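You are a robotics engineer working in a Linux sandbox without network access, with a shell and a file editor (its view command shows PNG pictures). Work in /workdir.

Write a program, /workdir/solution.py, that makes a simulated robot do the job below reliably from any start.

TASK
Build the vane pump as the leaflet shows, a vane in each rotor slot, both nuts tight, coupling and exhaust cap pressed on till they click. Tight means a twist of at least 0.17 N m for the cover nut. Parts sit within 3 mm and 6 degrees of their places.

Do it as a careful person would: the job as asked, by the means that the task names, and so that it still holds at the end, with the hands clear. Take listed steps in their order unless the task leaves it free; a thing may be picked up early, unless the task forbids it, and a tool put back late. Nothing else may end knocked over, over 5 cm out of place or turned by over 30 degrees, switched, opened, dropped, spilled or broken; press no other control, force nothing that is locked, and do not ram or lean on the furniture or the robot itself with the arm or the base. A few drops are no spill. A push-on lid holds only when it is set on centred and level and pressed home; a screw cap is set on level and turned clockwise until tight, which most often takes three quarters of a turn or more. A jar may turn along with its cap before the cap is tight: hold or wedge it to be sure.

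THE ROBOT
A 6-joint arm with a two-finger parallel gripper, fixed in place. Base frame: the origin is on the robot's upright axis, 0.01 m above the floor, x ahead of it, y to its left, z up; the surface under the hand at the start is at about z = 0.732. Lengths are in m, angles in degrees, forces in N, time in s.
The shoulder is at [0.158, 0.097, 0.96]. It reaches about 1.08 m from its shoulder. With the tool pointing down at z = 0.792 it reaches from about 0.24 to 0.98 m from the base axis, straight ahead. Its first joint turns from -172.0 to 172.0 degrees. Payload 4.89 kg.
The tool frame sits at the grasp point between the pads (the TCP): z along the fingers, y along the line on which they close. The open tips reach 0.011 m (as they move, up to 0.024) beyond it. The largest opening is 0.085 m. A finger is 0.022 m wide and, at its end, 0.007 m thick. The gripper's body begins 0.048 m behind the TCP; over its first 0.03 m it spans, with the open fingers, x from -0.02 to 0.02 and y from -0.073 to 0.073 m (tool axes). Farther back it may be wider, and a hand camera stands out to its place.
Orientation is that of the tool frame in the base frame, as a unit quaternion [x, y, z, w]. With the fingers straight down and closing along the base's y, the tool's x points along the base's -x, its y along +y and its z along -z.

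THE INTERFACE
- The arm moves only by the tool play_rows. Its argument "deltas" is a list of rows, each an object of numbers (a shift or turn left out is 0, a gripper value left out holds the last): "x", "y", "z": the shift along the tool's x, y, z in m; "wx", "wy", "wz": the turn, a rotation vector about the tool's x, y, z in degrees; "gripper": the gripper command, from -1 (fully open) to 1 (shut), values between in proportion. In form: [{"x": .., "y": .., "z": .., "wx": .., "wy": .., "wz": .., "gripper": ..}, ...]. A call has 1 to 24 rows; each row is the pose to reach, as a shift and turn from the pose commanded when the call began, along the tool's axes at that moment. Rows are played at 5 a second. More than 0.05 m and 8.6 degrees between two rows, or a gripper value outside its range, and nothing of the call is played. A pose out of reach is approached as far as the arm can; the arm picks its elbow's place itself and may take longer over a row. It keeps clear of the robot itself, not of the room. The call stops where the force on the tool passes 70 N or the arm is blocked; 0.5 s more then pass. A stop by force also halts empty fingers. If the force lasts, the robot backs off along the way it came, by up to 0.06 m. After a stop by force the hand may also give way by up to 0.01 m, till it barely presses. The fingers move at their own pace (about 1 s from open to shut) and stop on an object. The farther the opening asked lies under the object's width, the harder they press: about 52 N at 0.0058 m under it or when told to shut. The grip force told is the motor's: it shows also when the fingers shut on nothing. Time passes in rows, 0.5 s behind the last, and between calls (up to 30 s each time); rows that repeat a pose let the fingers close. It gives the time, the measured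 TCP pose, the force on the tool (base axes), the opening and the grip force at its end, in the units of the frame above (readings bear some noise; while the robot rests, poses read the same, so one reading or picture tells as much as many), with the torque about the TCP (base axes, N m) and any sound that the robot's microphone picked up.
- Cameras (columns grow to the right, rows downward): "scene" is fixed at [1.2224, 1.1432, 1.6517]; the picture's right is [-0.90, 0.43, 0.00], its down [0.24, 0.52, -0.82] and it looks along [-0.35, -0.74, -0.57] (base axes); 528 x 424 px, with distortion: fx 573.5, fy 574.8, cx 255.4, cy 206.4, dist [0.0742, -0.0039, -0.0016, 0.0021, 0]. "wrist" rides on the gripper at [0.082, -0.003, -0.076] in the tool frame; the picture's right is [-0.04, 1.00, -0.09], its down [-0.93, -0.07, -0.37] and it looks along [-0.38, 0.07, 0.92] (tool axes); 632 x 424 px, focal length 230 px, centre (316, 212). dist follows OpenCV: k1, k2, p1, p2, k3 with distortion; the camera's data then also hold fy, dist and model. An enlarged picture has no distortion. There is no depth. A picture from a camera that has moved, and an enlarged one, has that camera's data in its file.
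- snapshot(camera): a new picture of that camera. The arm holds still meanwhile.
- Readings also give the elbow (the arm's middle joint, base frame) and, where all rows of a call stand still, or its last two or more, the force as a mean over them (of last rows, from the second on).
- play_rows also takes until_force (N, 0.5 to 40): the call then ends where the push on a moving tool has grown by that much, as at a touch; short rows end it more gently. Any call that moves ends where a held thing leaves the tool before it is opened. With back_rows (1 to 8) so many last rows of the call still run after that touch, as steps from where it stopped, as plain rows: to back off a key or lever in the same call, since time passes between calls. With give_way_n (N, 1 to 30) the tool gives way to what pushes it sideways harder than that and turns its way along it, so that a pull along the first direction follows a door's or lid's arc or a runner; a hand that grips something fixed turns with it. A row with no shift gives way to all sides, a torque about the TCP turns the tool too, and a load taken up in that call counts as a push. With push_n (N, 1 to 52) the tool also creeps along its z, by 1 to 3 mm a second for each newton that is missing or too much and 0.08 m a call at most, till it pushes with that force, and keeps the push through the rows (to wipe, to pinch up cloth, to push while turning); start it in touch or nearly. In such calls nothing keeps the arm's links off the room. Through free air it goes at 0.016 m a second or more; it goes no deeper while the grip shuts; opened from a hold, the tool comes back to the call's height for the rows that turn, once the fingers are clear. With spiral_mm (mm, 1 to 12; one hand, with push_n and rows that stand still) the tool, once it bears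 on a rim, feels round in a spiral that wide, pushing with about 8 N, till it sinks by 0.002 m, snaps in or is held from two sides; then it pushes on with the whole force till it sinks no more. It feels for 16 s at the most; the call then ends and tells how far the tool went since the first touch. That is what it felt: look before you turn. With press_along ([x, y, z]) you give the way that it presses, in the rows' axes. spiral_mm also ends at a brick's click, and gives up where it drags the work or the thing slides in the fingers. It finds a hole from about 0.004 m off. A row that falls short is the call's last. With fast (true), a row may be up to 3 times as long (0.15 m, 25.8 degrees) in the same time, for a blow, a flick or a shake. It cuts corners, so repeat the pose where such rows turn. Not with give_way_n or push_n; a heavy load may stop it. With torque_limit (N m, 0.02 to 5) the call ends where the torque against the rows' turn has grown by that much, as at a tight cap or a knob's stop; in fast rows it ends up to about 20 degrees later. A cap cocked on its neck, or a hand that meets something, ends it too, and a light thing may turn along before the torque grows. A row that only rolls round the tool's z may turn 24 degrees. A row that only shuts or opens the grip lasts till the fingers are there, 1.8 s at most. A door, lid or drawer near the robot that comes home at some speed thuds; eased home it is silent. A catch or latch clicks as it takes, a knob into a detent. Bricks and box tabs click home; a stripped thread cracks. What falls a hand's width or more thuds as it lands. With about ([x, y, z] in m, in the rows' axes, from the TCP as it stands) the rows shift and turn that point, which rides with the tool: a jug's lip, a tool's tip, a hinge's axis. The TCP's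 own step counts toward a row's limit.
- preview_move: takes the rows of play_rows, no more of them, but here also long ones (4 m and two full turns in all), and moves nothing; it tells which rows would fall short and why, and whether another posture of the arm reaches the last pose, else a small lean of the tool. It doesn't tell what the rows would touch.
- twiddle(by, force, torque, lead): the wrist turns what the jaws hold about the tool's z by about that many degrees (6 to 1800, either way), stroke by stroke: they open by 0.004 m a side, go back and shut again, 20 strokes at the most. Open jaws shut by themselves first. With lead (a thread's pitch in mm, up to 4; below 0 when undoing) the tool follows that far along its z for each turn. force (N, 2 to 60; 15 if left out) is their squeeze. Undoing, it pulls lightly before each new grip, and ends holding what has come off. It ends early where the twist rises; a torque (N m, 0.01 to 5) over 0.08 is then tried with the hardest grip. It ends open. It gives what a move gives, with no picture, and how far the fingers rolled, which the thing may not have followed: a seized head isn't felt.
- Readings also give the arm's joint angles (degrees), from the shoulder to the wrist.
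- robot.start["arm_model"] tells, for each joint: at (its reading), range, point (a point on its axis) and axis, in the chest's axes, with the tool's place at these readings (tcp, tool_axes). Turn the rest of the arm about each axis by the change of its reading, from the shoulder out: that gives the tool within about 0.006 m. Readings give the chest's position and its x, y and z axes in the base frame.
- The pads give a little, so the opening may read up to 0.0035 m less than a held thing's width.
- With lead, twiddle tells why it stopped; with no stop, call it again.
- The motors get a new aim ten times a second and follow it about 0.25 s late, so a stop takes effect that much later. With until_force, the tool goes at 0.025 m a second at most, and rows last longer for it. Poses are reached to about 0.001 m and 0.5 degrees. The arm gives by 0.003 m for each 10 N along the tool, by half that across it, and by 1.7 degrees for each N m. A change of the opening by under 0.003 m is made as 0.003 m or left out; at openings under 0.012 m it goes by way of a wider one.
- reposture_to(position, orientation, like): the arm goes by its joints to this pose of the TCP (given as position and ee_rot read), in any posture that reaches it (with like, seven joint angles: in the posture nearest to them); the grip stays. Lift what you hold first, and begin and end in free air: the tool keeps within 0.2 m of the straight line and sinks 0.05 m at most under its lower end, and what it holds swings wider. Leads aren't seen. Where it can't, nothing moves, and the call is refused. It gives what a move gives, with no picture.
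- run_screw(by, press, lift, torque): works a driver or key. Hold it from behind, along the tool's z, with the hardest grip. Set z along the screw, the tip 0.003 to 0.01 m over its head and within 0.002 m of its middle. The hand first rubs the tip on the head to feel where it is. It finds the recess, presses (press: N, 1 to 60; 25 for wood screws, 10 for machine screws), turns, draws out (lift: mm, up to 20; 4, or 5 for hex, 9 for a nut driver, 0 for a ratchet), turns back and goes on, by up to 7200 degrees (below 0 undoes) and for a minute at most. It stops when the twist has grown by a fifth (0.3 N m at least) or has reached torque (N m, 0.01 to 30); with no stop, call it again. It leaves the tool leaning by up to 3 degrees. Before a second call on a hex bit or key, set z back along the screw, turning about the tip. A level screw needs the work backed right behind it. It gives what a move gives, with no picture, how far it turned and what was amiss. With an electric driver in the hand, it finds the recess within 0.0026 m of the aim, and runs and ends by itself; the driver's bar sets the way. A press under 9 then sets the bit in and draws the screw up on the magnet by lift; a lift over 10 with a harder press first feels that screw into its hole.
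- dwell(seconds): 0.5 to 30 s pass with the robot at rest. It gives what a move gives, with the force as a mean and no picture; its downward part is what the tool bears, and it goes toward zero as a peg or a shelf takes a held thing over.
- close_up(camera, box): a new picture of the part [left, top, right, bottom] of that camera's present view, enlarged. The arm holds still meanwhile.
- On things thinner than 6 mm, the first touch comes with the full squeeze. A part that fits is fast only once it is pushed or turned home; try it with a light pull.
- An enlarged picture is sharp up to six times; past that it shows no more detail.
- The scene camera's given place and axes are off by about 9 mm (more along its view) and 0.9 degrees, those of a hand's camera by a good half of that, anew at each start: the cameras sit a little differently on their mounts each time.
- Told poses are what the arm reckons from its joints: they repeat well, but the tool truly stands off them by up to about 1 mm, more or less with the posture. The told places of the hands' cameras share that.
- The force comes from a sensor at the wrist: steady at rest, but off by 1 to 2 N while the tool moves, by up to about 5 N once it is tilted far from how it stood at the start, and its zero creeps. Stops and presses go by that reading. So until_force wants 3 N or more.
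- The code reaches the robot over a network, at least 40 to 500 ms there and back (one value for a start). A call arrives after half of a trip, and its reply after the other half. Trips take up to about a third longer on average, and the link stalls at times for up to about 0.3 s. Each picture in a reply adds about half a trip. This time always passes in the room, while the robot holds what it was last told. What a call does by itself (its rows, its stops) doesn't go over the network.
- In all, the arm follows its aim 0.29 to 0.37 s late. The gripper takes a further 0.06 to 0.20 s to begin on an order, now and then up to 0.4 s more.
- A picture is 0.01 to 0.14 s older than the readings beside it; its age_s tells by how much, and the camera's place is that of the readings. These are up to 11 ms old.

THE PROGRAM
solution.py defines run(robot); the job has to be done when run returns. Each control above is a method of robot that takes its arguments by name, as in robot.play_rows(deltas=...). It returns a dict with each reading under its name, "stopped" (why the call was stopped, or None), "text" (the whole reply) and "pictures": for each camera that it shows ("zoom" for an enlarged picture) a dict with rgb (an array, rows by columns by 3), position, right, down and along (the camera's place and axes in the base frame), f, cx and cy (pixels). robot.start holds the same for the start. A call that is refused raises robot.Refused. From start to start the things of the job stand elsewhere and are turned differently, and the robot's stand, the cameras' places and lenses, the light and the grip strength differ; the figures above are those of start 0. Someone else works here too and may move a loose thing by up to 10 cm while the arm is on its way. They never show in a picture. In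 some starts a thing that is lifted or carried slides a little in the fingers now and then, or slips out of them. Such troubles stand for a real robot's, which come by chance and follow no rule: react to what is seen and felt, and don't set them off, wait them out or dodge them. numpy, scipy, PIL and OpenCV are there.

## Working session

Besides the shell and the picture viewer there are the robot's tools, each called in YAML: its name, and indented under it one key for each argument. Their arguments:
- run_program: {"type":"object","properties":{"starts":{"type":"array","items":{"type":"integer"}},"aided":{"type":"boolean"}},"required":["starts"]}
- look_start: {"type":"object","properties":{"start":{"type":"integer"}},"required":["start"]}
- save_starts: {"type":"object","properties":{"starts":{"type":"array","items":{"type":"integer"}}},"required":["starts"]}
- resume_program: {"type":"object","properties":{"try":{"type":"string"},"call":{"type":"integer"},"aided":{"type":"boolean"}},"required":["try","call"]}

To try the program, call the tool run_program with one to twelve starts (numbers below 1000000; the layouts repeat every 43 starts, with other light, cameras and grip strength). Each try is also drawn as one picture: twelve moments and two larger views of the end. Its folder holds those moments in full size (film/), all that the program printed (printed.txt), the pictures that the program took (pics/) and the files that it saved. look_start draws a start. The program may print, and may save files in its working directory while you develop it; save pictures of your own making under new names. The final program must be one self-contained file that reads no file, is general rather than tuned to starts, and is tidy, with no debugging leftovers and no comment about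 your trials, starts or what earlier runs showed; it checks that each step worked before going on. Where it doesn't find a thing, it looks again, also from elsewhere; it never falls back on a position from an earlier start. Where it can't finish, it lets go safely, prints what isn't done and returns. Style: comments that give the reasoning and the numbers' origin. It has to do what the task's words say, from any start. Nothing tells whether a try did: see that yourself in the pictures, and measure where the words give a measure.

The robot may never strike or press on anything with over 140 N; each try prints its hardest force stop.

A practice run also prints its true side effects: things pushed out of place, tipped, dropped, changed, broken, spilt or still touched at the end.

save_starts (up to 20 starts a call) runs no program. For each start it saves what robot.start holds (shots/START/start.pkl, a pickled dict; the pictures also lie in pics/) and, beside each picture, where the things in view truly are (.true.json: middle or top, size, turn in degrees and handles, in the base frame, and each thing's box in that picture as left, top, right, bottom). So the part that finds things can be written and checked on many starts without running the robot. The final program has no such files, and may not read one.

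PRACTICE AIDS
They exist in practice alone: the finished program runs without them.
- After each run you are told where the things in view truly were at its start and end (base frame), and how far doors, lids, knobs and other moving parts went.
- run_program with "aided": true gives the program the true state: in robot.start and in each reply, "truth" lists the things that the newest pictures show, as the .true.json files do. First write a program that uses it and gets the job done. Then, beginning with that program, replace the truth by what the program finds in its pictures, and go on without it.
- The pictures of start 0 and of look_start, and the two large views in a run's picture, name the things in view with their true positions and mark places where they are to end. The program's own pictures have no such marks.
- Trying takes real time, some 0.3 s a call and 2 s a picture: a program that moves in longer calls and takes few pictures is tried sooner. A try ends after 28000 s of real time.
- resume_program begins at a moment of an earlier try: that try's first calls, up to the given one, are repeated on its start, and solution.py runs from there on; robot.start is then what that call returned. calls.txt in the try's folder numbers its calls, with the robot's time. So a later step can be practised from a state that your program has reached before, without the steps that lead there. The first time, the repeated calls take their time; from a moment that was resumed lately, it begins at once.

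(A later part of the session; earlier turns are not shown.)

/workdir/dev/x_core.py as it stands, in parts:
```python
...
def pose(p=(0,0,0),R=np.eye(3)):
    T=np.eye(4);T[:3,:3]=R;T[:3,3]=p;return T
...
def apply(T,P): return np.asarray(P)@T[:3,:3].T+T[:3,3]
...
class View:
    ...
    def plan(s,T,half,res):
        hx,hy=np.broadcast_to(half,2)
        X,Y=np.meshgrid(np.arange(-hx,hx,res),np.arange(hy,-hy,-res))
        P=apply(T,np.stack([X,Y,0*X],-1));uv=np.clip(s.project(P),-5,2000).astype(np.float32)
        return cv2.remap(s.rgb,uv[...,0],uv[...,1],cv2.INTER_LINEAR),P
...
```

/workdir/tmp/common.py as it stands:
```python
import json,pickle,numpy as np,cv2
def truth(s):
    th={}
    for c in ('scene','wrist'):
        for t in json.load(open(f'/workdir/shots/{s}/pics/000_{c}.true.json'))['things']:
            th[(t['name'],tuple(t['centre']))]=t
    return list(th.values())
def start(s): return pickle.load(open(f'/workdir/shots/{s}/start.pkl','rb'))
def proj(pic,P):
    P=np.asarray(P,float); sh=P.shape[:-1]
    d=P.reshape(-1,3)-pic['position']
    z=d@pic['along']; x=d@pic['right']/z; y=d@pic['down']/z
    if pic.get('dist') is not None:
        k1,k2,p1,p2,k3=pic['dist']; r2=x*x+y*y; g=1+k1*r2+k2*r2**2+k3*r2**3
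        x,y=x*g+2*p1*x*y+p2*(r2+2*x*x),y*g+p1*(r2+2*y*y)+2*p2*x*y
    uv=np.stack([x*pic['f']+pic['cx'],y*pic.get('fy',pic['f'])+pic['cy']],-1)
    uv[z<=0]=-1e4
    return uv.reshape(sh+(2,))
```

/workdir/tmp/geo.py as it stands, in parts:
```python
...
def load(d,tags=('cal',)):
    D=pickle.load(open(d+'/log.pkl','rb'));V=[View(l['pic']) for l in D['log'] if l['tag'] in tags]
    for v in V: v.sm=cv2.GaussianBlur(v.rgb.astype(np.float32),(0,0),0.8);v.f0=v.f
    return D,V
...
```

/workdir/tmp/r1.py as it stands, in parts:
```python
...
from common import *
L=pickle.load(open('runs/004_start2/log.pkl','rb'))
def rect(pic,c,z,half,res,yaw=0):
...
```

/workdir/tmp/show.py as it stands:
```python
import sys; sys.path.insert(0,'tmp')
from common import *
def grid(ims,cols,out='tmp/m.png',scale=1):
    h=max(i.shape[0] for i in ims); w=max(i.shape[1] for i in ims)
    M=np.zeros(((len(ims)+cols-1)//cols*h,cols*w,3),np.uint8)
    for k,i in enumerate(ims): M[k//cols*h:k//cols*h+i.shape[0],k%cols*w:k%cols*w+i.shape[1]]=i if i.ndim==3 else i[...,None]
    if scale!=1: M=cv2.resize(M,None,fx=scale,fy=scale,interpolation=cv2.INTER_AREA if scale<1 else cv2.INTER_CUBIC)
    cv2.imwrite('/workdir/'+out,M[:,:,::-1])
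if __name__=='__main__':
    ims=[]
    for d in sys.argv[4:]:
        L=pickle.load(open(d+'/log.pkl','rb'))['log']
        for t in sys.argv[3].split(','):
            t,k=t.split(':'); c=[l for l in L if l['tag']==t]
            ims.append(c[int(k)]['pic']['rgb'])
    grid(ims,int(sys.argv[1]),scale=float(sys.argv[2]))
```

resume_program:
  try: "006_start20"
  call: 32

```text
start 20: the program ran to its end; ended at 69 s after 67 calls; force stops 0; side effects: none; picture: runs/008_start20/film.png
truly, at the start (base frame, m): slotted rotor middle [0.214, 0.667, 0.747], turned 142.0 degrees; iron stator middle [0.353, 0.366, 0.747], turned 108.0 degrees; pump cover middle [0.361, 0.948, 0.741], turned -177.0 degrees; pump vane middle [0.359, 0.822, 0.755], turned 179.0 degrees; pump vane middle [0.395, 0.825, 0.755], turned 164.0 degrees; pump vane middle [0.418, 0.815, 0.755], turned 174.0 degrees; pump vane middle [0.435, 0.808, 0.755], turned -178.0 degrees; inlet strainer middle [0.477, 0.234, 0.744], turned 46.0 degrees; cover nut middle [0.214, 0.596, 0.743], turned -148.0 degrees; cover nut middle [0.445, 0.451, 0.743], turned 131.0 degrees; drive coupling middle [0.289, 0.716, 0.745], turned 114.0 degrees; exhaust cap middle [0.314, 0.191, 0.743], turned -70.0 degrees; leaflet middle [0.656, 0.343, 0.856], turned 92.0 degrees
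truly, at the end (base frame, m): slotted rotor middle [0.214, 0.667, 0.747], turned 142.0 degrees; iron stator middle [0.353, 0.366, 0.747], turned 108.0 degrees; pump cover middle [0.361, 0.948, 0.741], turned -177.0 degrees; pump vane middle [0.359, 0.822, 0.755], turned 179.0 degrees; pump vane middle [0.395, 0.825, 0.755], turned 164.0 degrees; pump vane middle [0.418, 0.815, 0.755], turned 174.0 degrees; pump vane middle [0.435, 0.808, 0.755], turned -178.0 degrees; inlet strainer middle [0.477, 0.234, 0.744], turned 46.0 degrees; cover nut middle [0.214, 0.596, 0.743], turned -148.0 degrees; cover nut middle [0.445, 0.451, 0.743], turned 131.0 degrees; drive coupling middle [0.289, 0.716, 0.745], turned 114.0 degrees; exhaust cap middle [0.314, 0.191, 0.743], turned -70.0 degrees; vane holder middle [0.4, 0.817, 0.741], turned -6.0 degrees; leaflet middle [0.656, 0.343, 0.856], turned 92.0 degrees
[0.03 0.   0.  ] every row is in reach
[0.   0.03 0.  ] would fall short: row 1 (row 1: the arm would meet the robot's body; short by 0.03 m and 0.0 degrees; no clear posture reaches the last pose from here
[0.   0.   0.03] would fall short: row 1 (row 1: the arm would meet the robot's body; short by 0.028 m and 0.0 degrees; no clear posture reaches the last pose from her
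[-0.03 -0.   -0.  ] would fall short: row 1 (row 1: the arm would meet the robot's body; short by 0.03 m and 0.0 degrees; no clear posture reaches the last pose from here
[-0.   -0.03 -0.  ] every row is in reach
[-0.   -0.   -0.03] every row is in reach
time: 31.3
position: [0.2869, 0.572, 1.0933]
ee_rot: [-0.025, 1.0, -0.002, 0.003]
contact_force: [0.3, 0.1, -0.1]
moment: [-0.01, 0.02, 0.0]
grip_width: 0.0853
grip_force: 0.1
joint angles: [55.9, 15.1, 0.0, 80.1, 95.1, 90.3, 53.0]
elbow: [0.1161, 0.
0.3 0.76 [ 0.17 13.62 10.62] every row is in reach
0.3 0.85 [ 0.21 13.62 10.62] every row is in reach
0.3 0.95 [ 0.29 13.62 10.62] every row is in reach
0.3 1.05 [ 0.37 13.62 10.62] every row is in reach
0.3 1.15 [ 0.46 13.62 10.62] every row is in reach
0.35 0.76 [ 0.23 17.61 14.61] every row is in reach
0.35 0.85 [ 0.26 17.61 14.61] every row is in reach
0.35 0.95 [ 0.32 17.61 14.61] every row is in reach
0.35 1.05 [ 0.4  17.61 14.61] every row is in reach
0.35 1.15 [ 0.49 17.61 14.61] every row is in reach
0.4 0.76 [ 0.28 20.53 17.53] every row is in reach
0.4 0.85 [ 0.31 20.53 17.53] every row is in reach
0.4 0.95 [ 0.36 20.53 17.53] every row is in reach
0.4 1.05 [ 0.43 20.53 17.53] every row is in reach
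0.4 1.15 [ 0.51 20.53 17.53] every row is in reach
0.45 0.76 [ 0.33 22.77 19.77] every row is in reach
0.45 0.85 [ 0.36 22.77 19.77] every row is in reach
0.45 0.95 [ 0.4  22.77 19.77] every row is in reach
0.45 1.05 [ 0.47 22.77 19.77] every row is in reach
0.45 1.15 [ 0.54 22.77 19.77] every row is in reach
[37.4, 19.5, 0.0, 101.2, 110.9, 61.9, 69.4] []
0.085 0.0853 0.1
0.04 0.0403 0.1
0.012 0.0125 0.0
0 0.0 49.3
[37.6, 19.5, 0.0, 101.1, 111.0, 62.4, -20.0] []
0.085 0.0853 0.2
0.0 0.0 49.5
0.07 0.0708 57.5
0.06 0.0609 59.1
0.05 0.0508 60.6
0.03 0.0296 62.3
0.02 0.0197 64.1
0.015 0.0145 65.8
0.01 0.0093 67.2
0.007 0.0072 69.1
```

```bash
cd /workdir; python3 - <<'E'
import sys,glob; sys.path[:0]=['tmp','dev']
from x_core import *
from show import grid
D=pickle.load(open('runs/008_start20/log.pkl','rb'))
ims=[]
for k,l in enumerate([l for l in D['log'] if l['tag']=='grip']):
    v=View(l['pic']);T=l['T']
    R=np.stack([T[:3,1] if k<5 else T[:3,0],-T[:3,2],T[:3,0]],1)
    big=k in(4,7);half=0.2 if big else 0.1;res=half/220;z0=-0.15 if big else -0.06
    im,_=v.plan(pose(apply(T,[0,0,z0]),R),half,res);im=(255*(im/255.)**0.6).astype(np.uint8)
    st=0.05 if big else 0.02
    for g in np.arange(-half,half,st):
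        i=int(round((g+half)/res));im[i,::3]=(255,0,0);im[::3,i]=(255,0,0)
        cv2.putText(im,'%d'%round(g*1000),(i,10),0,0.35,(0,0,255));cv2.putText(im,'%d'%round((g+z0)*1000),(0,i),0,0.35,(0,0,255))
    ims.append(im)
grid(ims,4)
E
```

```text
(no output)
```

View /workdir/tmp/m.png

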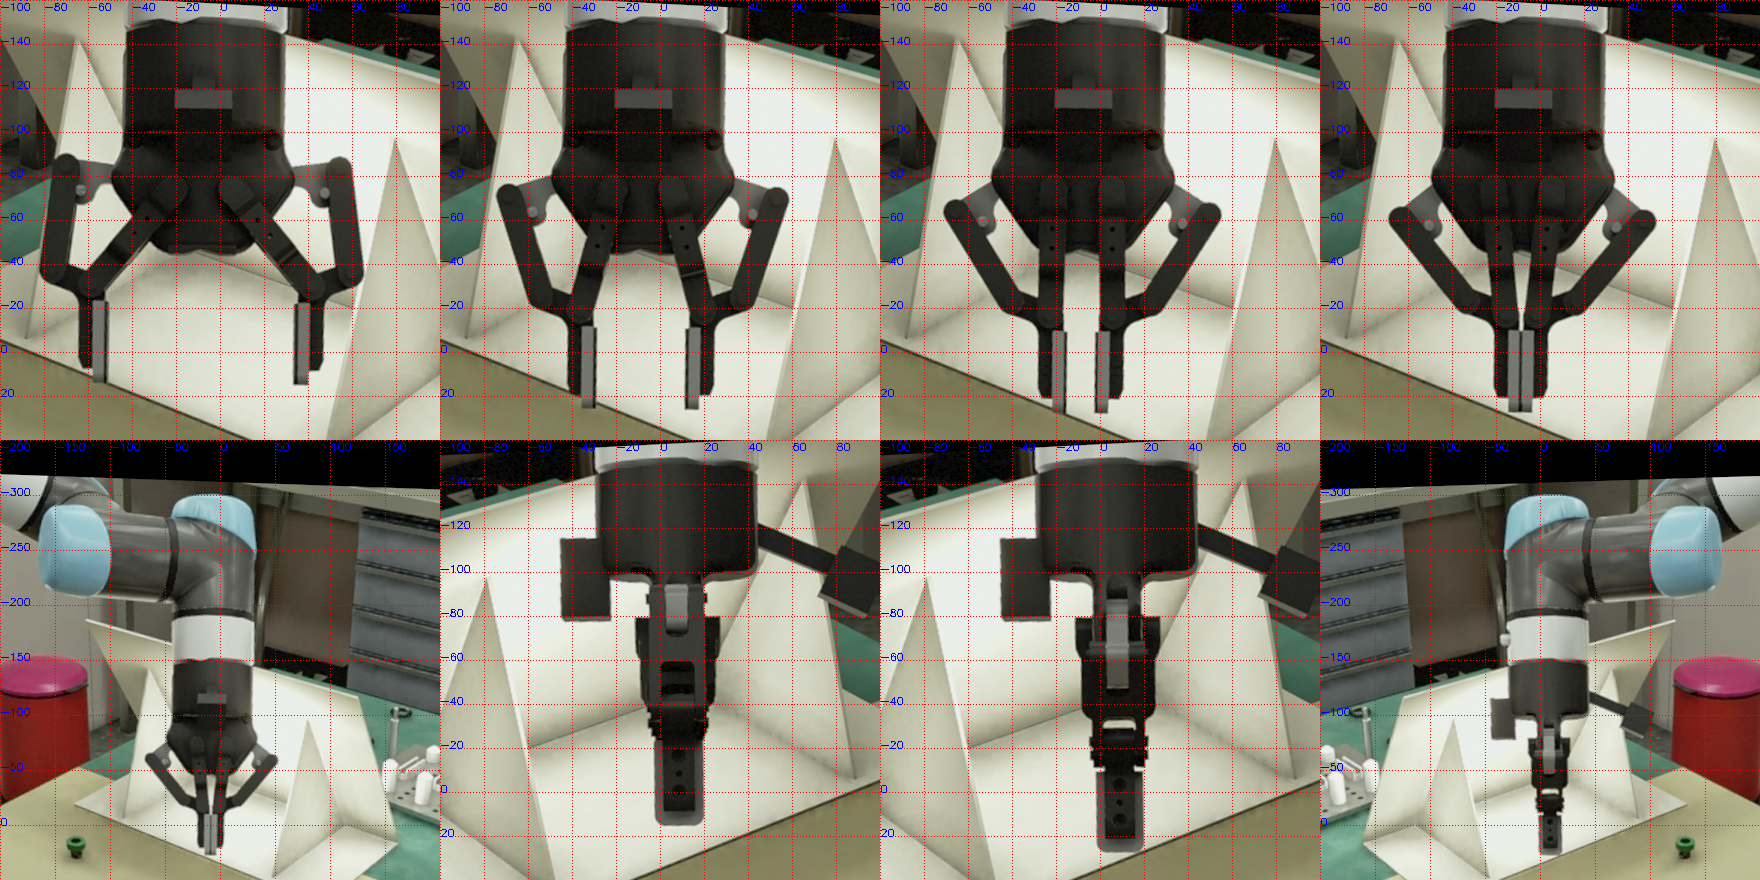

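```bash
cd /workdir
python3 - <<'E'
import sys; sys.path.insert(0,'tmp')
from common import *
for s in range(40):
    p=start(s)['pictures']['scene']['position']
    if np.hypot(*p[:2])<1.15: print(s,p)
E
python3 tmp/show.py 3 1 leaf:0,leaf:1,leaf:2 runs/006_start29 runs/006_start14
```

```text
1 [0.3612 0.6411 1.6677]
5 [0.7738 0.8098 1.6467]
11 [0.4516 0.7828 1.4594]
14 [ 0.1436 -0.0609  1.628 ]
15 [-0.0695 -0.4665  1.643 ]
17 [0.8757 0.7215 1.585 ]
20 [-0.3944  1.0324  1.4324]
22 [0.9279 0.5739 1.6711]
23 [0.6111 0.8891 1.617 ]
28 [0.7333 0.197  1.6709]
30 [0.4991 0.3232 1.8385]
32 [0.0652 0.2498 1.5493]
34 [0.5385 0.7244 1.515 ]
35 [0.3106 0.7196 1.612 ]
36 [ 0.1123 -0.4811  1.5317]
39 [0.4702 0.3037 1.9403]
```

View /workdir/tmp/m.png

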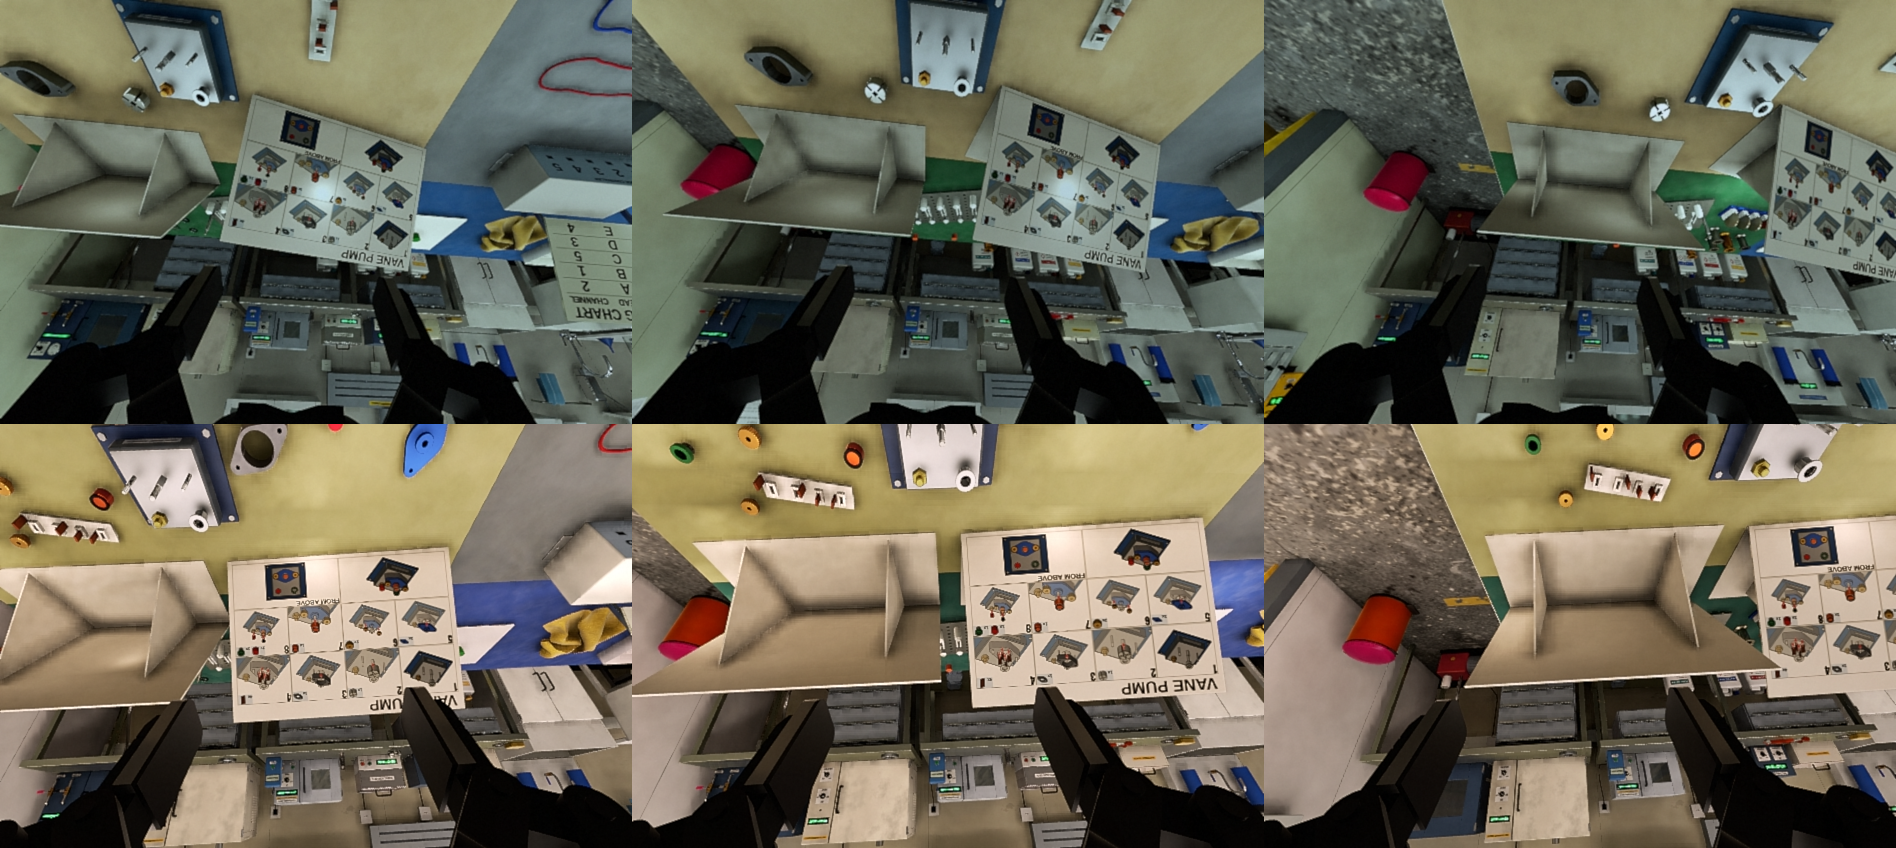

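```bash
cd /workdir
cat > dev/a_base.py <<'E'
"""Builds the vane pump of the leaflet.

The leaflet's steps: rotor on the square shaft, stator over the studs, four
vanes, cover, two nuts, coupling, then exhaust cap and inlet strainer.

Every place is measured with the hand camera, by fitting the edges of solid
models to enlarged pictures. The camera's mount is first calibrated on the
pump's base, which also gives the table's height and the size of this kit.
Lengths are in m and angles in degrees, unless a comment or MM says otherwise.
Poses are 4 x 4 matrices in the robot's base frame.
"""
import itertools

import cv2
import numpy as np
from scipy.optimize import least_squares
from scipy.spatial import ConvexHull
from scipy.spatial.transform import Rotation

MM = 0.001
UP = np.array([0.0, 0.0, 1.0])
inv, norm = np.linalg.inv, np.linalg.norm


class Trouble(Exception):
    """A step did not work; the text says what was seen or felt."""


# ---------------------------------------------------------------- geometry

def unit(v):
    return v / np.maximum(norm(v, axis=-1, keepdims=True), 1e-12)


def wrap(angle, period=360):
    return (angle + period / 2) % period - period / 2


def bearing(v):
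    return np.degrees(np.arctan2(v[1], v[0]))


def toward(angle):
    return np.array([np.cos(np.radians(angle)), np.sin(np.radians(angle)), 0.0])


def angle_between(a, b):
    return np.degrees(np.arctan2(norm(np.cross(a, b)), np.dot(a, b)))


def turn(vector):
    return Rotation.from_rotvec(vector, degrees=True).as_matrix()


def turn_vector(R):
    return Rotation.from_matrix(R).as_rotvec(degrees=True)


def swing(a, b):
    """The shortest turn that takes direction a to direction b, as a vector."""
    return unit(np.cross(a, b)) * angle_between(a, b)


def pose(p=(0, 0, 0), R=np.eye(3)):
    T = np.eye(4)
    T[:3, :3], T[:3, 3] = R, p
    return T


def level(p, yaw=0.0):
    return pose(p, turn(UP * yaw))


def yaw_of(T):
    return bearing(T[:3, 0])


def shifted(T, by):
    return pose(T[:3, 3] + by, T[:3, :3])


def turned(T, vector, about):
    R = turn(vector)
    return pose(about + R @ (T[:3, 3] - about), R @ T[:3, :3])


def apply(T, points):
    return np.asarray(points, float) @ T[:3, :3].T + T[:3, 3]


E
cat > dev/b_shapes.py <<'E'
# ------------------------------------------------------------------ models

class Solid:
    """A convex body, by its corners and its bounding planes."""

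    def __init__(self, corners, planes=None):
        self.corners = np.asarray(corners, float)
        if planes is None:
            planes = np.unique(ConvexHull(self.corners).equations.round(6), axis=0)
        self.planes = planes
        self.middle = self.corners.mean(0)
        self.radius = norm(self.corners - self.middle, axis=1).max()

    def at(self, T):
        return Solid(apply(T, self.corners), self.planes @ inv(T))

    def gap(self, points):
        """A lower bound of each point's distance; negative inside."""
        return (points @ self.planes[:, :3].T + self.planes[:, 3]).max(1)

    def hides(self, eye, points):
        """Which sight lines cross the body. It is shrunk by 0.15 mm so that its own surface shows."""
        start = self.planes[:, :3] @ eye + self.planes[:, 3] + 0.15 * MM
        rate = (points - eye) @ self.planes[:, :3].T + 1e-15
        t = -start / rate
        return np.where(rate < 0, t, 0).max(1) < np.where(rate > 0, t, 1).min(1)


def ring(radius, z, x=0.0, y=0.0, sides=32, start=0.0):
    a = np.radians(start + np.arange(sides) * 360 / sides)
    return np.c_[x + radius * np.cos(a), y + radius * np.sin(a), np.full(sides, z)]


def rectangle(half_x, half_y, z, x=0.0, y=0.0):
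    return np.array([[x + i * half_x, y + j * half_y, z] for i, j in ((-1, -1), (1, -1), (1, 1), (-1, 1))])


def drum(radius, foot, top, x=0.0, y=0.0, chamfer=0.0):
    levels = [(radius, foot + chamfer), (radius, top - chamfer)]
    if chamfer:
        levels += [(radius - chamfer, foot), (radius - chamfer, top)]
    return np.vstack([ring(r, z, x, y) for r, z in levels])


def block(half_x, half_y, foot, top, x=0.0, y=0.0):
    return np.vstack([rectangle(half_x, half_y, z, x, y) for z in (foot, top)])


def flange(z):
    """The outline that stator and cover share."""
    points = np.vstack([ring(27.9, z, sides=48), ring(10.6, z, x=STUD_X), ring(10.6, z, x=-STUD_X)])
    return points[ConvexHull(points[:, :2]).vertices]


def rotor_face(z):
    """The rotor's end face: four arcs with a slot between each two."""
    slot = [[18.2, -2.25, z], [7.5, -2.25, z], [7.5, 2.25, z], [18.2, 2.25, z]]
    quarter = np.vstack([slot, ring(18.35, z)[1:8]])
    return np.vstack([quarter @ turn(UP * a).T for a in (0, 90, 180, 270)])


def along_loop(loop, spacing):
    """Evenly spaced points on a closed line (12 at least), and its direction at each."""
    steps = np.roll(loop, -1, 0) - loop
    ends = np.r_[0, np.cumsum(norm(steps, axis=1))]
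    count = max(12, int(ends[-1] / spacing))
    at = (np.arange(count) + 0.5) * ends[-1] / count
    k = np.searchsorted(ends, at) - 1
    directions = unit(steps)[k]
    return loop[k] + directions * (at - ends[k])[:, None], directions


class Shape:
    """A thing's model, given in mm: convex solids, sharp lines on them, and spots of known colour."""

    def __init__(self, scale, solids, lines, spots=(), spacing=1.5, silhouette=True):
        k = scale * MM
        self.solids = [Solid(corners * k) for corners in solids]
        self.spacing, self.silhouette = spacing * k, silhouette
        self.lines = [along_loop(loop * k, self.spacing) for loop in lines]
        self.spots = [(colour, points * k) for colour, points in spots]
        self.corners = np.vstack([solid.corners for solid in self.solids])
        self.height = self.corners[:, 2].max()
        self.radius = norm(self.corners[:, :2], axis=1).max()
        self.middle = UP * self.height / 2

    def at(self, T):
        return [solid.at(T) for solid in self.solids]

    def resting(self, R, xy, floor):
        """The pose with axes R in which it lies on a floor, its middle over xy."""
        x, y = np.asarray(xy[:2]) - (R @ self.middle)[:2]
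        return pose([x, y, floor - (self.corners @ R[2]).min()], R)

    def edges(self, view, T, blockers=()):
        """Points on the edges that the view should show, and the edges' directions."""
        solids = self.at(T)
        lines = [(apply(T, points), directions @ T[:3, :3].T) for points, directions in self.lines]
        for solid in solids if self.silhouette else ():
            hull = cv2.convexHull(view.project(solid.corners).astype(np.float32), returnPoints=False)
            lines.append(along_loop(solid.corners[hull[:, 0]], self.spacing))
        points, directions = map(np.vstack, zip(*lines))
        seen = view.sees(points, solids + list(blockers))
        return points[seen], directions[seen]


# The kit's dimensions in mm at scale 1, triangulated from close-ups. All its
# parts share one scale. The pump's frame: origin on the table under the middle
# of the blue plate, y from the label side to the two ports, z up.
DECK = 40.7                     # the machined top that rotor and stator stand on
STUD_X, STUD_Y, STUD_TOP = 39.6, -23.1, 84.0
SHAFT_Y, SHAFT_TOP = -19.8, 97.5
SQUARE_YAW = 45.0               # the shaft's flats against the plate's sides
PORT_X, PORT_Y = 33.0, 38.5     # exhaust nipple at +x, inlet at -x
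NIPPLE_TOP, INLET_TOP = 64.0, 63.2
PLATE_X, PLATE_Y = 80.0, 72.0
BOLTS = rectangle(71.5, 62.7, 11.4)
HOLDER_FLOOR = 7.7              # the vanes stand this high, in or beside their pockets


def pump_shape(scale):
    solids = [block(PLATE_X, PLATE_Y, 0, 7.5), block(56, 58.3, 7.5, 37), block(53.9, 56.1, 37, DECK),
              drum(2.75, DECK, STUD_TOP, STUD_X, STUD_Y, 0.8), drum(2.75, DECK, STUD_TOP, -STUD_X, STUD_Y, 0.8),
              drum(5.6, DECK, 67, 0, SHAFT_Y), drum(3.85, DECK, SHAFT_TOP, 0, SHAFT_Y, 1.45),
              drum(11, DECK, 51.5, PORT_X, PORT_Y), drum(5.5, DECK, NIPPLE_TOP, PORT_X, PORT_Y, 1.1),
              drum(10.5, DECK, 60, -PORT_X, PORT_Y), drum(14.3, 60, INLET_TOP, -PORT_X, PORT_Y)]
    lines = [ring(5.1, z, x, y, sides=6, start=30) for x, y, z in BOLTS]
    lines += [rectangle(53.9, 56.1, DECK), ring(2.4, SHAFT_TOP, 0, SHAFT_Y),
              ring(1.95, STUD_TOP, STUD_X, STUD_Y), ring(1.95, STUD_TOP, -STUD_X, STUD_Y),
              ring(4.4, NIPPLE_TOP, PORT_X, PORT_Y),
              ring(14.15, INLET_TOP, -PORT_X, PORT_Y), ring(7.8, INLET_TOP, -PORT_X, PORT_Y)]
    return Shape(scale, solids, lines, spacing=3.0, silhouette=False)


def part_shapes(scale):
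    """The loose things, each upright on z = 0 as it goes on the pump."""
    boss = SHAFT_Y - STUD_Y     # the rotor runs off-centre, so the cover fits one way round only
    pockets = (-49.5, -16.5, 16.5, 49.5)

    def stud_holes(z):
        return [ring(3.2, z, x) for x in (STUD_X, -STUD_X)]

    def dots(*rings):
        return np.vstack([ring(*r, sides=8, start=22.5) for r in rings])

    return {
        "rotor": Shape(scale, [drum(19.2, 0, 27.2, chamfer=0.85)],
                       [line for z in (0, 27.2) for line in (rotor_face(z), rectangle(4.5, 4.5, z))],
                       [("grey", dots((14, 27.2), (14, 0), (19.2, 14))), ("dark", dots((2, 27.2), (2, 0)))]),
        "stator": Shape(scale, [np.vstack([flange(0), flange(27.5)])],
                        [line for z in (0, 27.5) for line in [flange(z), ring(23.1, z, sides=48)] + stud_holes(z)],
                        [("grey", dots(*[r for z in (0, 27.5) for r in ((25.5, z), (7, z, STUD_X), (7, z, -STUD_X))]))],
                        spacing=3.0),
        "cover": Shape(scale, [np.vstack([flange(0), flange(7.7)]), drum(12.4, 7.7, 16.5, 0, boss)],
                       stud_holes(0) + stud_holes(7.7) + [ring(4.4, z, 0, boss) for z in (0, 16.5)],
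                       [("blue", dots(*[r for z in (0, 7.7) for r in ((22, z), (7, z, STUD_X), (7, z, -STUD_X))]))],
                       spacing=2.5),
        "vane": Shape(scale, [block(5.75, 1.95, 0, 27)], [rectangle(5.75, 1.95, z) for z in (0, 27)],
                      [("brown", np.vstack([block(3, 0.5, 0, 27), block(3, 1.95, 7, 20), block(5.75, 0.5, 12, 22)]))],
                      spacing=1.0),
        "nut": Shape(scale, [drum(11.9, 7, 19.3, chamfer=0.8), drum(7, 0, 7)],
                     [ring(11.1, 19.3), ring(3.1, 19.3), ring(3.1, 0)],
                     [("brass", dots((7.5, 19.3), (9.5, 7), (11.9, 13))), ("dark", dots((1, 19.3), (1, 0)))]),
        "coupling": Shape(scale, [drum(13.0, 0, 23.1, chamfer=0.4)], [ring(8.8, 23.1)],
                          [("brown", dots((3, 23.1), (9, 0), (13, 9))), ("dark", dots((11, 23.1), (13, 21)))]),
        "cap": Shape(scale, [drum(10.55, 0, 20.3, chamfer=1.1)], [],
                     [("red", dots((3, 20.3), (7.5, 20.3), (8, 0), (10.55, 10))), ("dark", dots((2, 0)))]),
        "strainer": Shape(scale, [drum(11.1, 13, 22.2, chamfer=0.5), drum(6.8, 0, 13)], [ring(6.4, 22.2)],
                          [("green", dots((8.8, 22.2), (9, 13), (11.1, 17.5))), ("dark", dots((3, 22.2), (6.8, 6)))]),
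        "holder": Shape(scale, [block(69, 19.2, 0, HOLDER_FLOOR)] + [block(5.5, 9.5, 7, 16.3, x) for x in pockets],
                        [rectangle(2.5, 6.5, 16.3, x) for x in pockets],
                        [("grey", np.vstack([rectangle(x, 14, HOLDER_FLOOR) for x in (8, 33, 62)]))], spacing=4.0),
    }


E
cat > dev/c_vision.py <<'E'
# ------------------------------------------------------------------ vision

class View:
    """A picture with its pinhole camera. Without rgb it is only a camera."""

    def __init__(self, T, f, centre, size, rgb=None):
        self.pose = self.told = T
        self.f, self.centre, self.size = f, np.asarray(centre, float), np.asarray(size)
        if rgb is not None:
            self.image = cv2.GaussianBlur(np.asarray(rgb, np.float32), (0, 0), 0.8)     # against grain

    @classmethod
    def of(cls, picture, mount_error=np.eye(4)):
        u, _, vt = np.linalg.svd(np.stack([picture["right"], picture["down"], picture["along"]], 1))
        # cx and cy count from the picture's corner, array indices from the first pixel's middle.
        view = cls(pose(picture["position"], u @ vt), picture["f"], [picture["cx"] - 0.5, picture["cy"] - 0.5],
                   np.shape(picture["rgb"])[1::-1], picture["rgb"])
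        view.pose = view.told @ mount_error
        return view

    @property
    def eye(self):
        return self.pose[:3, 3]

    def project(self, points):
        q = (np.asarray(points) - self.eye) @ self.pose[:3, :3]
        return q[..., :2] / np.maximum(q[..., 2:], 1e-3) * self.f + self.centre

    def pixel_size(self, point):
        return max((point - self.eye) @ self.pose[:3, 2], 0.02) / self.f

    def sees(self, points, blockers=()):
        uv = self.project(points)
        seen = ((uv > 2) & (uv < self.size - 3)).all(-1)
        sight = unit(points - self.eye)
        for solid in blockers:
            near = seen & (norm(np.cross(sight, solid.middle - self.eye), axis=-1) < solid.radius)
            if near.any():
                seen[near] = ~solid.hides(self.eye, points[near])
        return seen

    def sample(self, uv):
        uv = np.clip(uv, -1, self.size).astype(np.float32)
        return cv2.remap(self.image, uv[..., 0], uv[..., 1], cv2.INTER_LINEAR, borderMode=cv2.BORDER_REPLICATE)

    def plan(self, T, half, step):
        """The picture laid on the xy plane of T (columns along x, rows along y), and each cell's point."""
        nx, ny = np.round(np.broadcast_to(half, 2) / step)
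        x, y = np.meshgrid(np.arange(-nx, nx + 1) * step, np.arange(-ny, ny + 1) * step)
        points = apply(T, np.stack([x, y, 0 * x], -1))
        return self.sample(self.project(points)), points

    def match_edges(self, points, directions, reach):
        """Looks up to reach pixels across each model edge for a like-directed edge in the picture.

        Returns the pixels found, the edges' normals and which were found.
        """
        uv = self.project(points)
        along = unit(self.project(points + directions * 1e-4) - uv)
        normal = along[:, ::-1] * [1, -1]
        steps = np.arange(-reach - 2, reach + 3)
        line = uv[:, None] + normal[:, None] * steps[:, None]
        before, after = self.sample(line - along[:, None]), self.sample(line + along[:, None])
        profile = (before + after) / 2
        across = norm(profile[:, 2:] - profile[:, :-2], axis=2)
        sideways = norm(after - before, axis=2)[:, 2:-2]
        left, here, right = across[:, :-2], across[:, 1:-1], across[:, 2:]
        # Grain leaves steps of about 4 grey levels after smoothing.
        peak = (here >= left) & (here >= right) & (here > 9) & (here > 1.5 * sideways)
        merit = peak * np.sqrt(here) * np.exp(-0.5 * (steps[2:-2] / reach) ** 2)
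        k = np.arange(len(uv)), merit.argmax(1)
        fraction = 0.5 * (left[k] - right[k]) / np.minimum(left[k] - 2 * here[k] + right[k], -1e-6)
        offset = steps[k[1] + 2] + np.clip(fraction, -1, 1)
        return uv + normal * offset[:, None], normal, peak[k]


def ramp(value, zero, one):
    return np.clip((value - zero) / (one - zero), 0, 1)


def blueness(rgb):
    """From 0 for the table, under any colour cast, to 1 for the pump's plate."""
    return ramp((rgb[..., 2] - rgb[..., 0]) / (rgb[..., 2] + rgb[..., 0] + 20), 0.05, 0.35)


def find_plate(view, around, half, step, yaws, scales=(1.0,)):
    """The best match of the blue rim that shows round the pump's body: (score, middle, yaw, scale)."""
    best = (-1.0, around, 0.0, 1.0)
    for yaw in yaws:
        image, points = view.plan(level(around, yaw), half, step)
        blue = blueness(image) * view.sees(points)
        for scale in scales:
            mm = np.abs(np.arange(-int(0.1 / step), int(0.1 / step) + 1)) * step / scale / MM
            outside = np.maximum(mm[None] - PLATE_X, mm[:, None] - PLATE_Y)
            rim, table, deck = (outside < 0) & (outside > -14), (outside > 0) & (outside < 14), outside < -40
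            kernel = rim / rim.sum() - table / table.sum() - deck / deck.sum()
            score = cv2.filter2D(blue, -1, kernel, borderType=cv2.BORDER_CONSTANT)
            k = np.unravel_index(score.argmax(), score.shape)
            if score[k] > best[0]:
                best = (score[k], points[k], yaw, scale)
    return best


def find_bolt(view, around):
    """The pixel of a pale 10 mm bolt head on the blue plate within 14 mm of a point, or None."""
    step = 0.4 * MM
    image, points = view.plan(level(around), 0.022, step)
    red = image[..., 0]
    mm = np.hypot(*np.mgrid[-20:21, -20:21]) * step / MM
    head, plate = mm < 4, (mm > 6) & (mm < 7.5)
    surround = (cv2.dilate(red, plate.astype(np.uint8)) + cv2.filter2D(red, -1, plate / plate.sum())) / 2
    contrast = cv2.filter2D(red, -1, head / head.sum()) - surround
    contrast[(norm(points - around, axis=2) > 0.014) | ~view.sees(points)] = 0
    k = np.unravel_index(contrast.argmax(), contrast.shape)
    return view.project(points[k]) if contrast[k] > 25 else None


def calibrate(views, pump, scale):
    """Solves the camera's mount error, the pump's pose and the kit's scale from views of the bare pump.

    The bolt heads give a first solution, all sharp edges the final one.
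    Returns those three and the share of edge points that fit within a pixel.
    """
    def unpack(x):
        error = pose(x[:3] * MM, turn(x[3:6]))
        for view in views:
            view.pose = view.told @ error
        return error, pump @ level(x[6:9] * MM, x[9]), scale + x[10] / 100

    def bolt_misses(x):
        _, T, s = unpack(x)
        return np.concatenate([view.project(apply(T, bolt * s)) - uv for view, bolt, uv in bolts] + [x / 20])

    def edge_misses(x):
        _, T, s = unpack(x)
        return np.concatenate([((view.project(apply(T, points * s)) - uv) * normal).sum(1)[found]
                               for view, points, uv, normal, found in matches])

    bolts = [(view, bolt, find_bolt(view, apply(pump, bolt * scale))) for view in views for bolt in BOLTS * MM]
    bolts = [bolt for bolt in bolts if bolt[2] is not None]
    x = np.zeros(11)
    for pixels in (10.0, 1.0):
        x = least_squares(bolt_misses, x, loss="cauchy", f_scale=pixels).x
    for reach in (6, 4, 3, 2):
        _, T, s = unpack(x)
        shape, matches = pump_shape(s), []
        for view in views:
            points, directions = shape.edges(view, T)
            if len(points):
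                matches.append((view, apply(inv(T), points) / s, *view.match_edges(points, directions, reach)))
        x = least_squares(edge_misses, x, loss="cauchy", f_scale=0.6, max_nfev=15).x
    return (*unpack(x), (np.abs(edge_misses(x)) < 1).sum() / sum(len(match[1]) for match in matches))


def fit(views, shape, T, spread, reach, blockers=(), axes=np.eye(3)):
    """Moves a model till its edges lie on those of the views. Returns its pose and the share that do.

    spread: how far it may be off T along and about the given axes (3 in mm, 3 in degrees).
    reach: how far from its edges the search begins.
    """
    spread = np.asarray(spread, float) + 1e-4
    middle, start, x, share = apply(T, shape.middle), T, np.zeros(6), 0.0
    for narrowing in (1, 1, 0.7, 0.5, 0.35, 0.25, 0.15, 0.1, 0.1):
        normal_matrix, pull, on_edge = np.diag(spread ** -2), -x / spread ** 2, [False]
        for view in views:
            points, directions = shape.edges(view, T, blockers)
            if len(points) < 6:
                continue
            pixel = view.pixel_size(middle)
            pixels = int(max(2, reach * narrowing / pixel))
            uv, normal, found = view.match_edges(points, directions, pixels)
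            here = view.project(points)
            miss = ((uv - here) * normal).sum(1)
            per_mm = np.stack([((view.project(points + 0.01 * MM * axis) - here) * normal).sum(1) / 0.01
                               for axis in axes.T], 1)
            lever = (points - apply(T, shape.middle)) @ axes / MM
            J = np.c_[per_mm, np.radians(np.cross(lever, per_mm))]
            # Neighbouring points err together, so each counts as good to 3 pixels only.
            weight = found / (1 + (miss / (0.35 * pixels)) ** 2) / 3 ** 2
            normal_matrix += J.T @ (J * weight[:, None])
            pull += J.T @ (weight * miss)
            on_edge += list(found & (np.abs(miss) < max(1.2, 0.25 * MM / pixel)))
        x += np.linalg.solve(normal_matrix, pull)
        T, share = shifted(turned(start, axes @ x[3:], middle), axes @ x[:3] * MM), np.mean(on_edge)
    return T, share


E
cat > tmp/lib.py <<'E'
import sys,glob,pickle,time; sys.path[:0]=['/workdir/tmp']
exec(''.join(open(f).read() for f in sorted(glob.glob('/workdir/dev/[a-f]_*.py'))))
from show import grid
def draw(view,items,im=None,r=1):
    im=np.clip(view.image,0,255).astype(np.uint8).copy() if im is None else im
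    for P,c in items:
        for p in view.project(P):
            if r: cv2.circle(im,tuple(np.clip(np.round(p),-9999,9999).astype(int).tolist()),r,c,-1)
            elif 0<=p[0]<im.shape[1]-1 and 0<=p[1]<im.shape[0]-1: im[int(round(p[1])),int(round(p[0]))]=c
    return im
def truths(D):
    th={(t['name'],tuple(t['centre'])):t for l in D['log'] for t in l['truth']}
    names={'slotted rotor':'rotor','iron stator':'stator','pump cover':'cover','pump vane':'vane','inlet strainer':'strainer','cover nut':'nut','drive coupling':'coupling','exhaust cap':'cap','vane holder':'holder','leaflet':'leaflet'}
    return [dict(t,kind=names[t['name']]) for t in th.values() if t['name'] in names]
E
cat > tmp/t_cal.py <<'E'
from lib import *
for d in sorted(glob.glob('runs/00[56]_*')):
    D=pickle.load(open(d+'/log.pkl','rb'));V=[View.of(l['pic']) for l in D['log'] if l['tag']=='cal']
    t=time.time();E,T,s,q=calibrate(V,D['B'],1.0)
    print(d,(E[:3,3]/MM).round(1),turn_vector(E[:3,:3]).round(2),'dz %.1f s %.3f q %.2f t %.1f'%((T[2,3]-D['B'][2,3])/MM,s,q,time.time()-t),[t['size'][0] for t in truths(D) if t['kind'] in('stator','holder')])
    pickle.dump((E,T,s),open(d+'/cal.pkl','wb'))
E
python3 tmp/t_cal.py
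```

```text
runs/005_start0 [-6.8  1.2  3.7] [-0.29  0.01 -0.01] dz 0.7 s 1.019 q 0.68 t 0.3 [0.102, 0.142]
runs/005_start2 [ 5.2  4.9 -1.9] [0.45 0.04 0.52] dz -0.1 s 1.005 q 0.76 t 0.4 [0.101, 0.139]
runs/005_start39 [ 2.2 -1.6 -7.6] [ 0.27 -0.34  0.21] dz -1.2 s 0.984 q 0.77 t 0.3 [0.099, 0.136]
runs/006_start1 [ 3.9  3.1 -1.8] [ 0.17  0.12 -0.18] dz -0.2 s 1.021 q 0.78 t 0.3 [0.102, 0.142]
runs/006_start11 [-0.8 -0.5  2.4] [-0.24  0.5  -0.07] dz -0.4 s 0.998 q 0.76 t 0.3 [0.1, 0.139]
runs/006_start12 [-3.8  3.5  0.4] [0.12 0.16 0.23] dz -0.5 s 0.963 q 0.77 t 0.3 [0.096, 0.133]
runs/006_start14 [ 4.6 -0.1  7.2] [-0.54  0.37  0.66] dz 0.1 s 0.967 q 0.77 t 0.4 [0.097, 0.134]
runs/006_start18 [ 0.1 -3.3  5.4] [ 0.31 -0.09  0.18] dz -0.1 s 1.027 q 0.77 t 0.3 [0.103, 0.143]
runs/006_start20 [ 0.7 -1.2 -8. ] [ 0.12 -0.77  0.14] dz -0.5 s 1.027 q 0.72 t 0.4 [0.103, 0.143]
runs/006_start23 [-3.7  2.1  0.9] [-0.5   0.18  0.17] dz -1.4 s 1.007 q 0.75 t 0.3 [0.101, 0.14]
runs/006_start28 [-2.7 -3.5  1.5] [-0.14  0.28  0.38] dz 0.2 s 0.964 q 0.79 t 0.3 [0.097, 0.134]
runs/006_start29 [-0.6 -5.6 -7.4] [ 0.23  0.22 -0.36] dz -0.1 s 0.978 q 0.77 t 0.3 [0.098, 0.136]
runs/006_start30 [ 2.3 -2.4 -5.5] [-0.22  0.48  0.55] dz -0.7 s 0.984 q 0.74 t 0.3 [0.099, 0.137]
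runs/006_start34 [-0.  -0.1  4.4] [-0.04 -0.12 -0.11] dz -0.9 s 0.977 q 0.78 t 0.3 [0.098, 0.136]
runs/006_start9 [1.7 4.9 5.2] [-0.42  0.32 -0.08] dz -0.7 s 1.029 q 0.77 t 0.3 [0.103, 0.143]
```

```bash
cd /workdir
cat > tmp/t_dim.py <<'E'
from lib import *
L=pickle.load(open('runs/004_start2/log.pkl','rb'));E,B,s=pickle.load(open('runs/005_start2/cal.pkl','rb'))
S=part_shapes(s);ims=[]
for t in truths(dict(log=L)):
    if t['kind'] in('leaflet','vane'): continue
    V=[View.of(l['pic'],E) for l in L if l['tag']==t['name']]
    V=[v for v in V if norm(v.project(np.array(t['centre']))-[316,212])<120]
    sh=S[t['kind']];T=level([*t['centre'][:2],B[2,3]],t['yaw'])
    T2,q=fit(V,sh,T,[3,3,1,0,0,3],0.002)
    print(t['kind'],len(V),((T2-T)[:3,3]/MM).round(2),round(wrap(yaw_of(T2)-t['yaw']),1),round(q,2))
    if t['kind']=='nut' and t['yaw']==-146: continue
    for v in V:
        T3,q=fit([v],sh,T2,[1,1,0,0,0,1],0.001)
        P=sh.edges(v,T3)[0];uv=v.project(P);c=(uv.min(0)+uv.max(0))/2;h=(uv.max(0)-uv.min(0)).max()*0.56
        k=150/h;w=View(v.pose,v.f*k,(v.centre-c)*k+150,(300,300));w.image=cv2.warpAffine(255*(v.image/255)**0.7,np.array([[k,0,150-c[0]*k],[0,k,150-c[1]*k]]),(300,300))
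        ims.append(draw(w,[(P,(255,0,255))]))
grid(ims,6)
E
python3 tmp/t_dim.py
```

```text
rotor 2 [-0.57  0.25  0.57] 0.4 0.55
stator 2 [0.   0.29 0.47] 0.4 0.77
cover 2 [ 0.02 -0.14  1.16] -0.2 0.82
strainer 2 [-0.68  0.38  0.38] 0.0 0.71
nut 2 [-0.3   0.38  0.89] -0.6 0.69
nut 2 [-0.49  0.14  0.35] -0.3 0.61
coupling 2 [-0.52  0.13  0.65] 0.1 0.49
cap 2 [-0.51  0.38  0.4 ] 0.1 0.5
holder 2 [0.12 0.   0.15] 0.1 0.45
```

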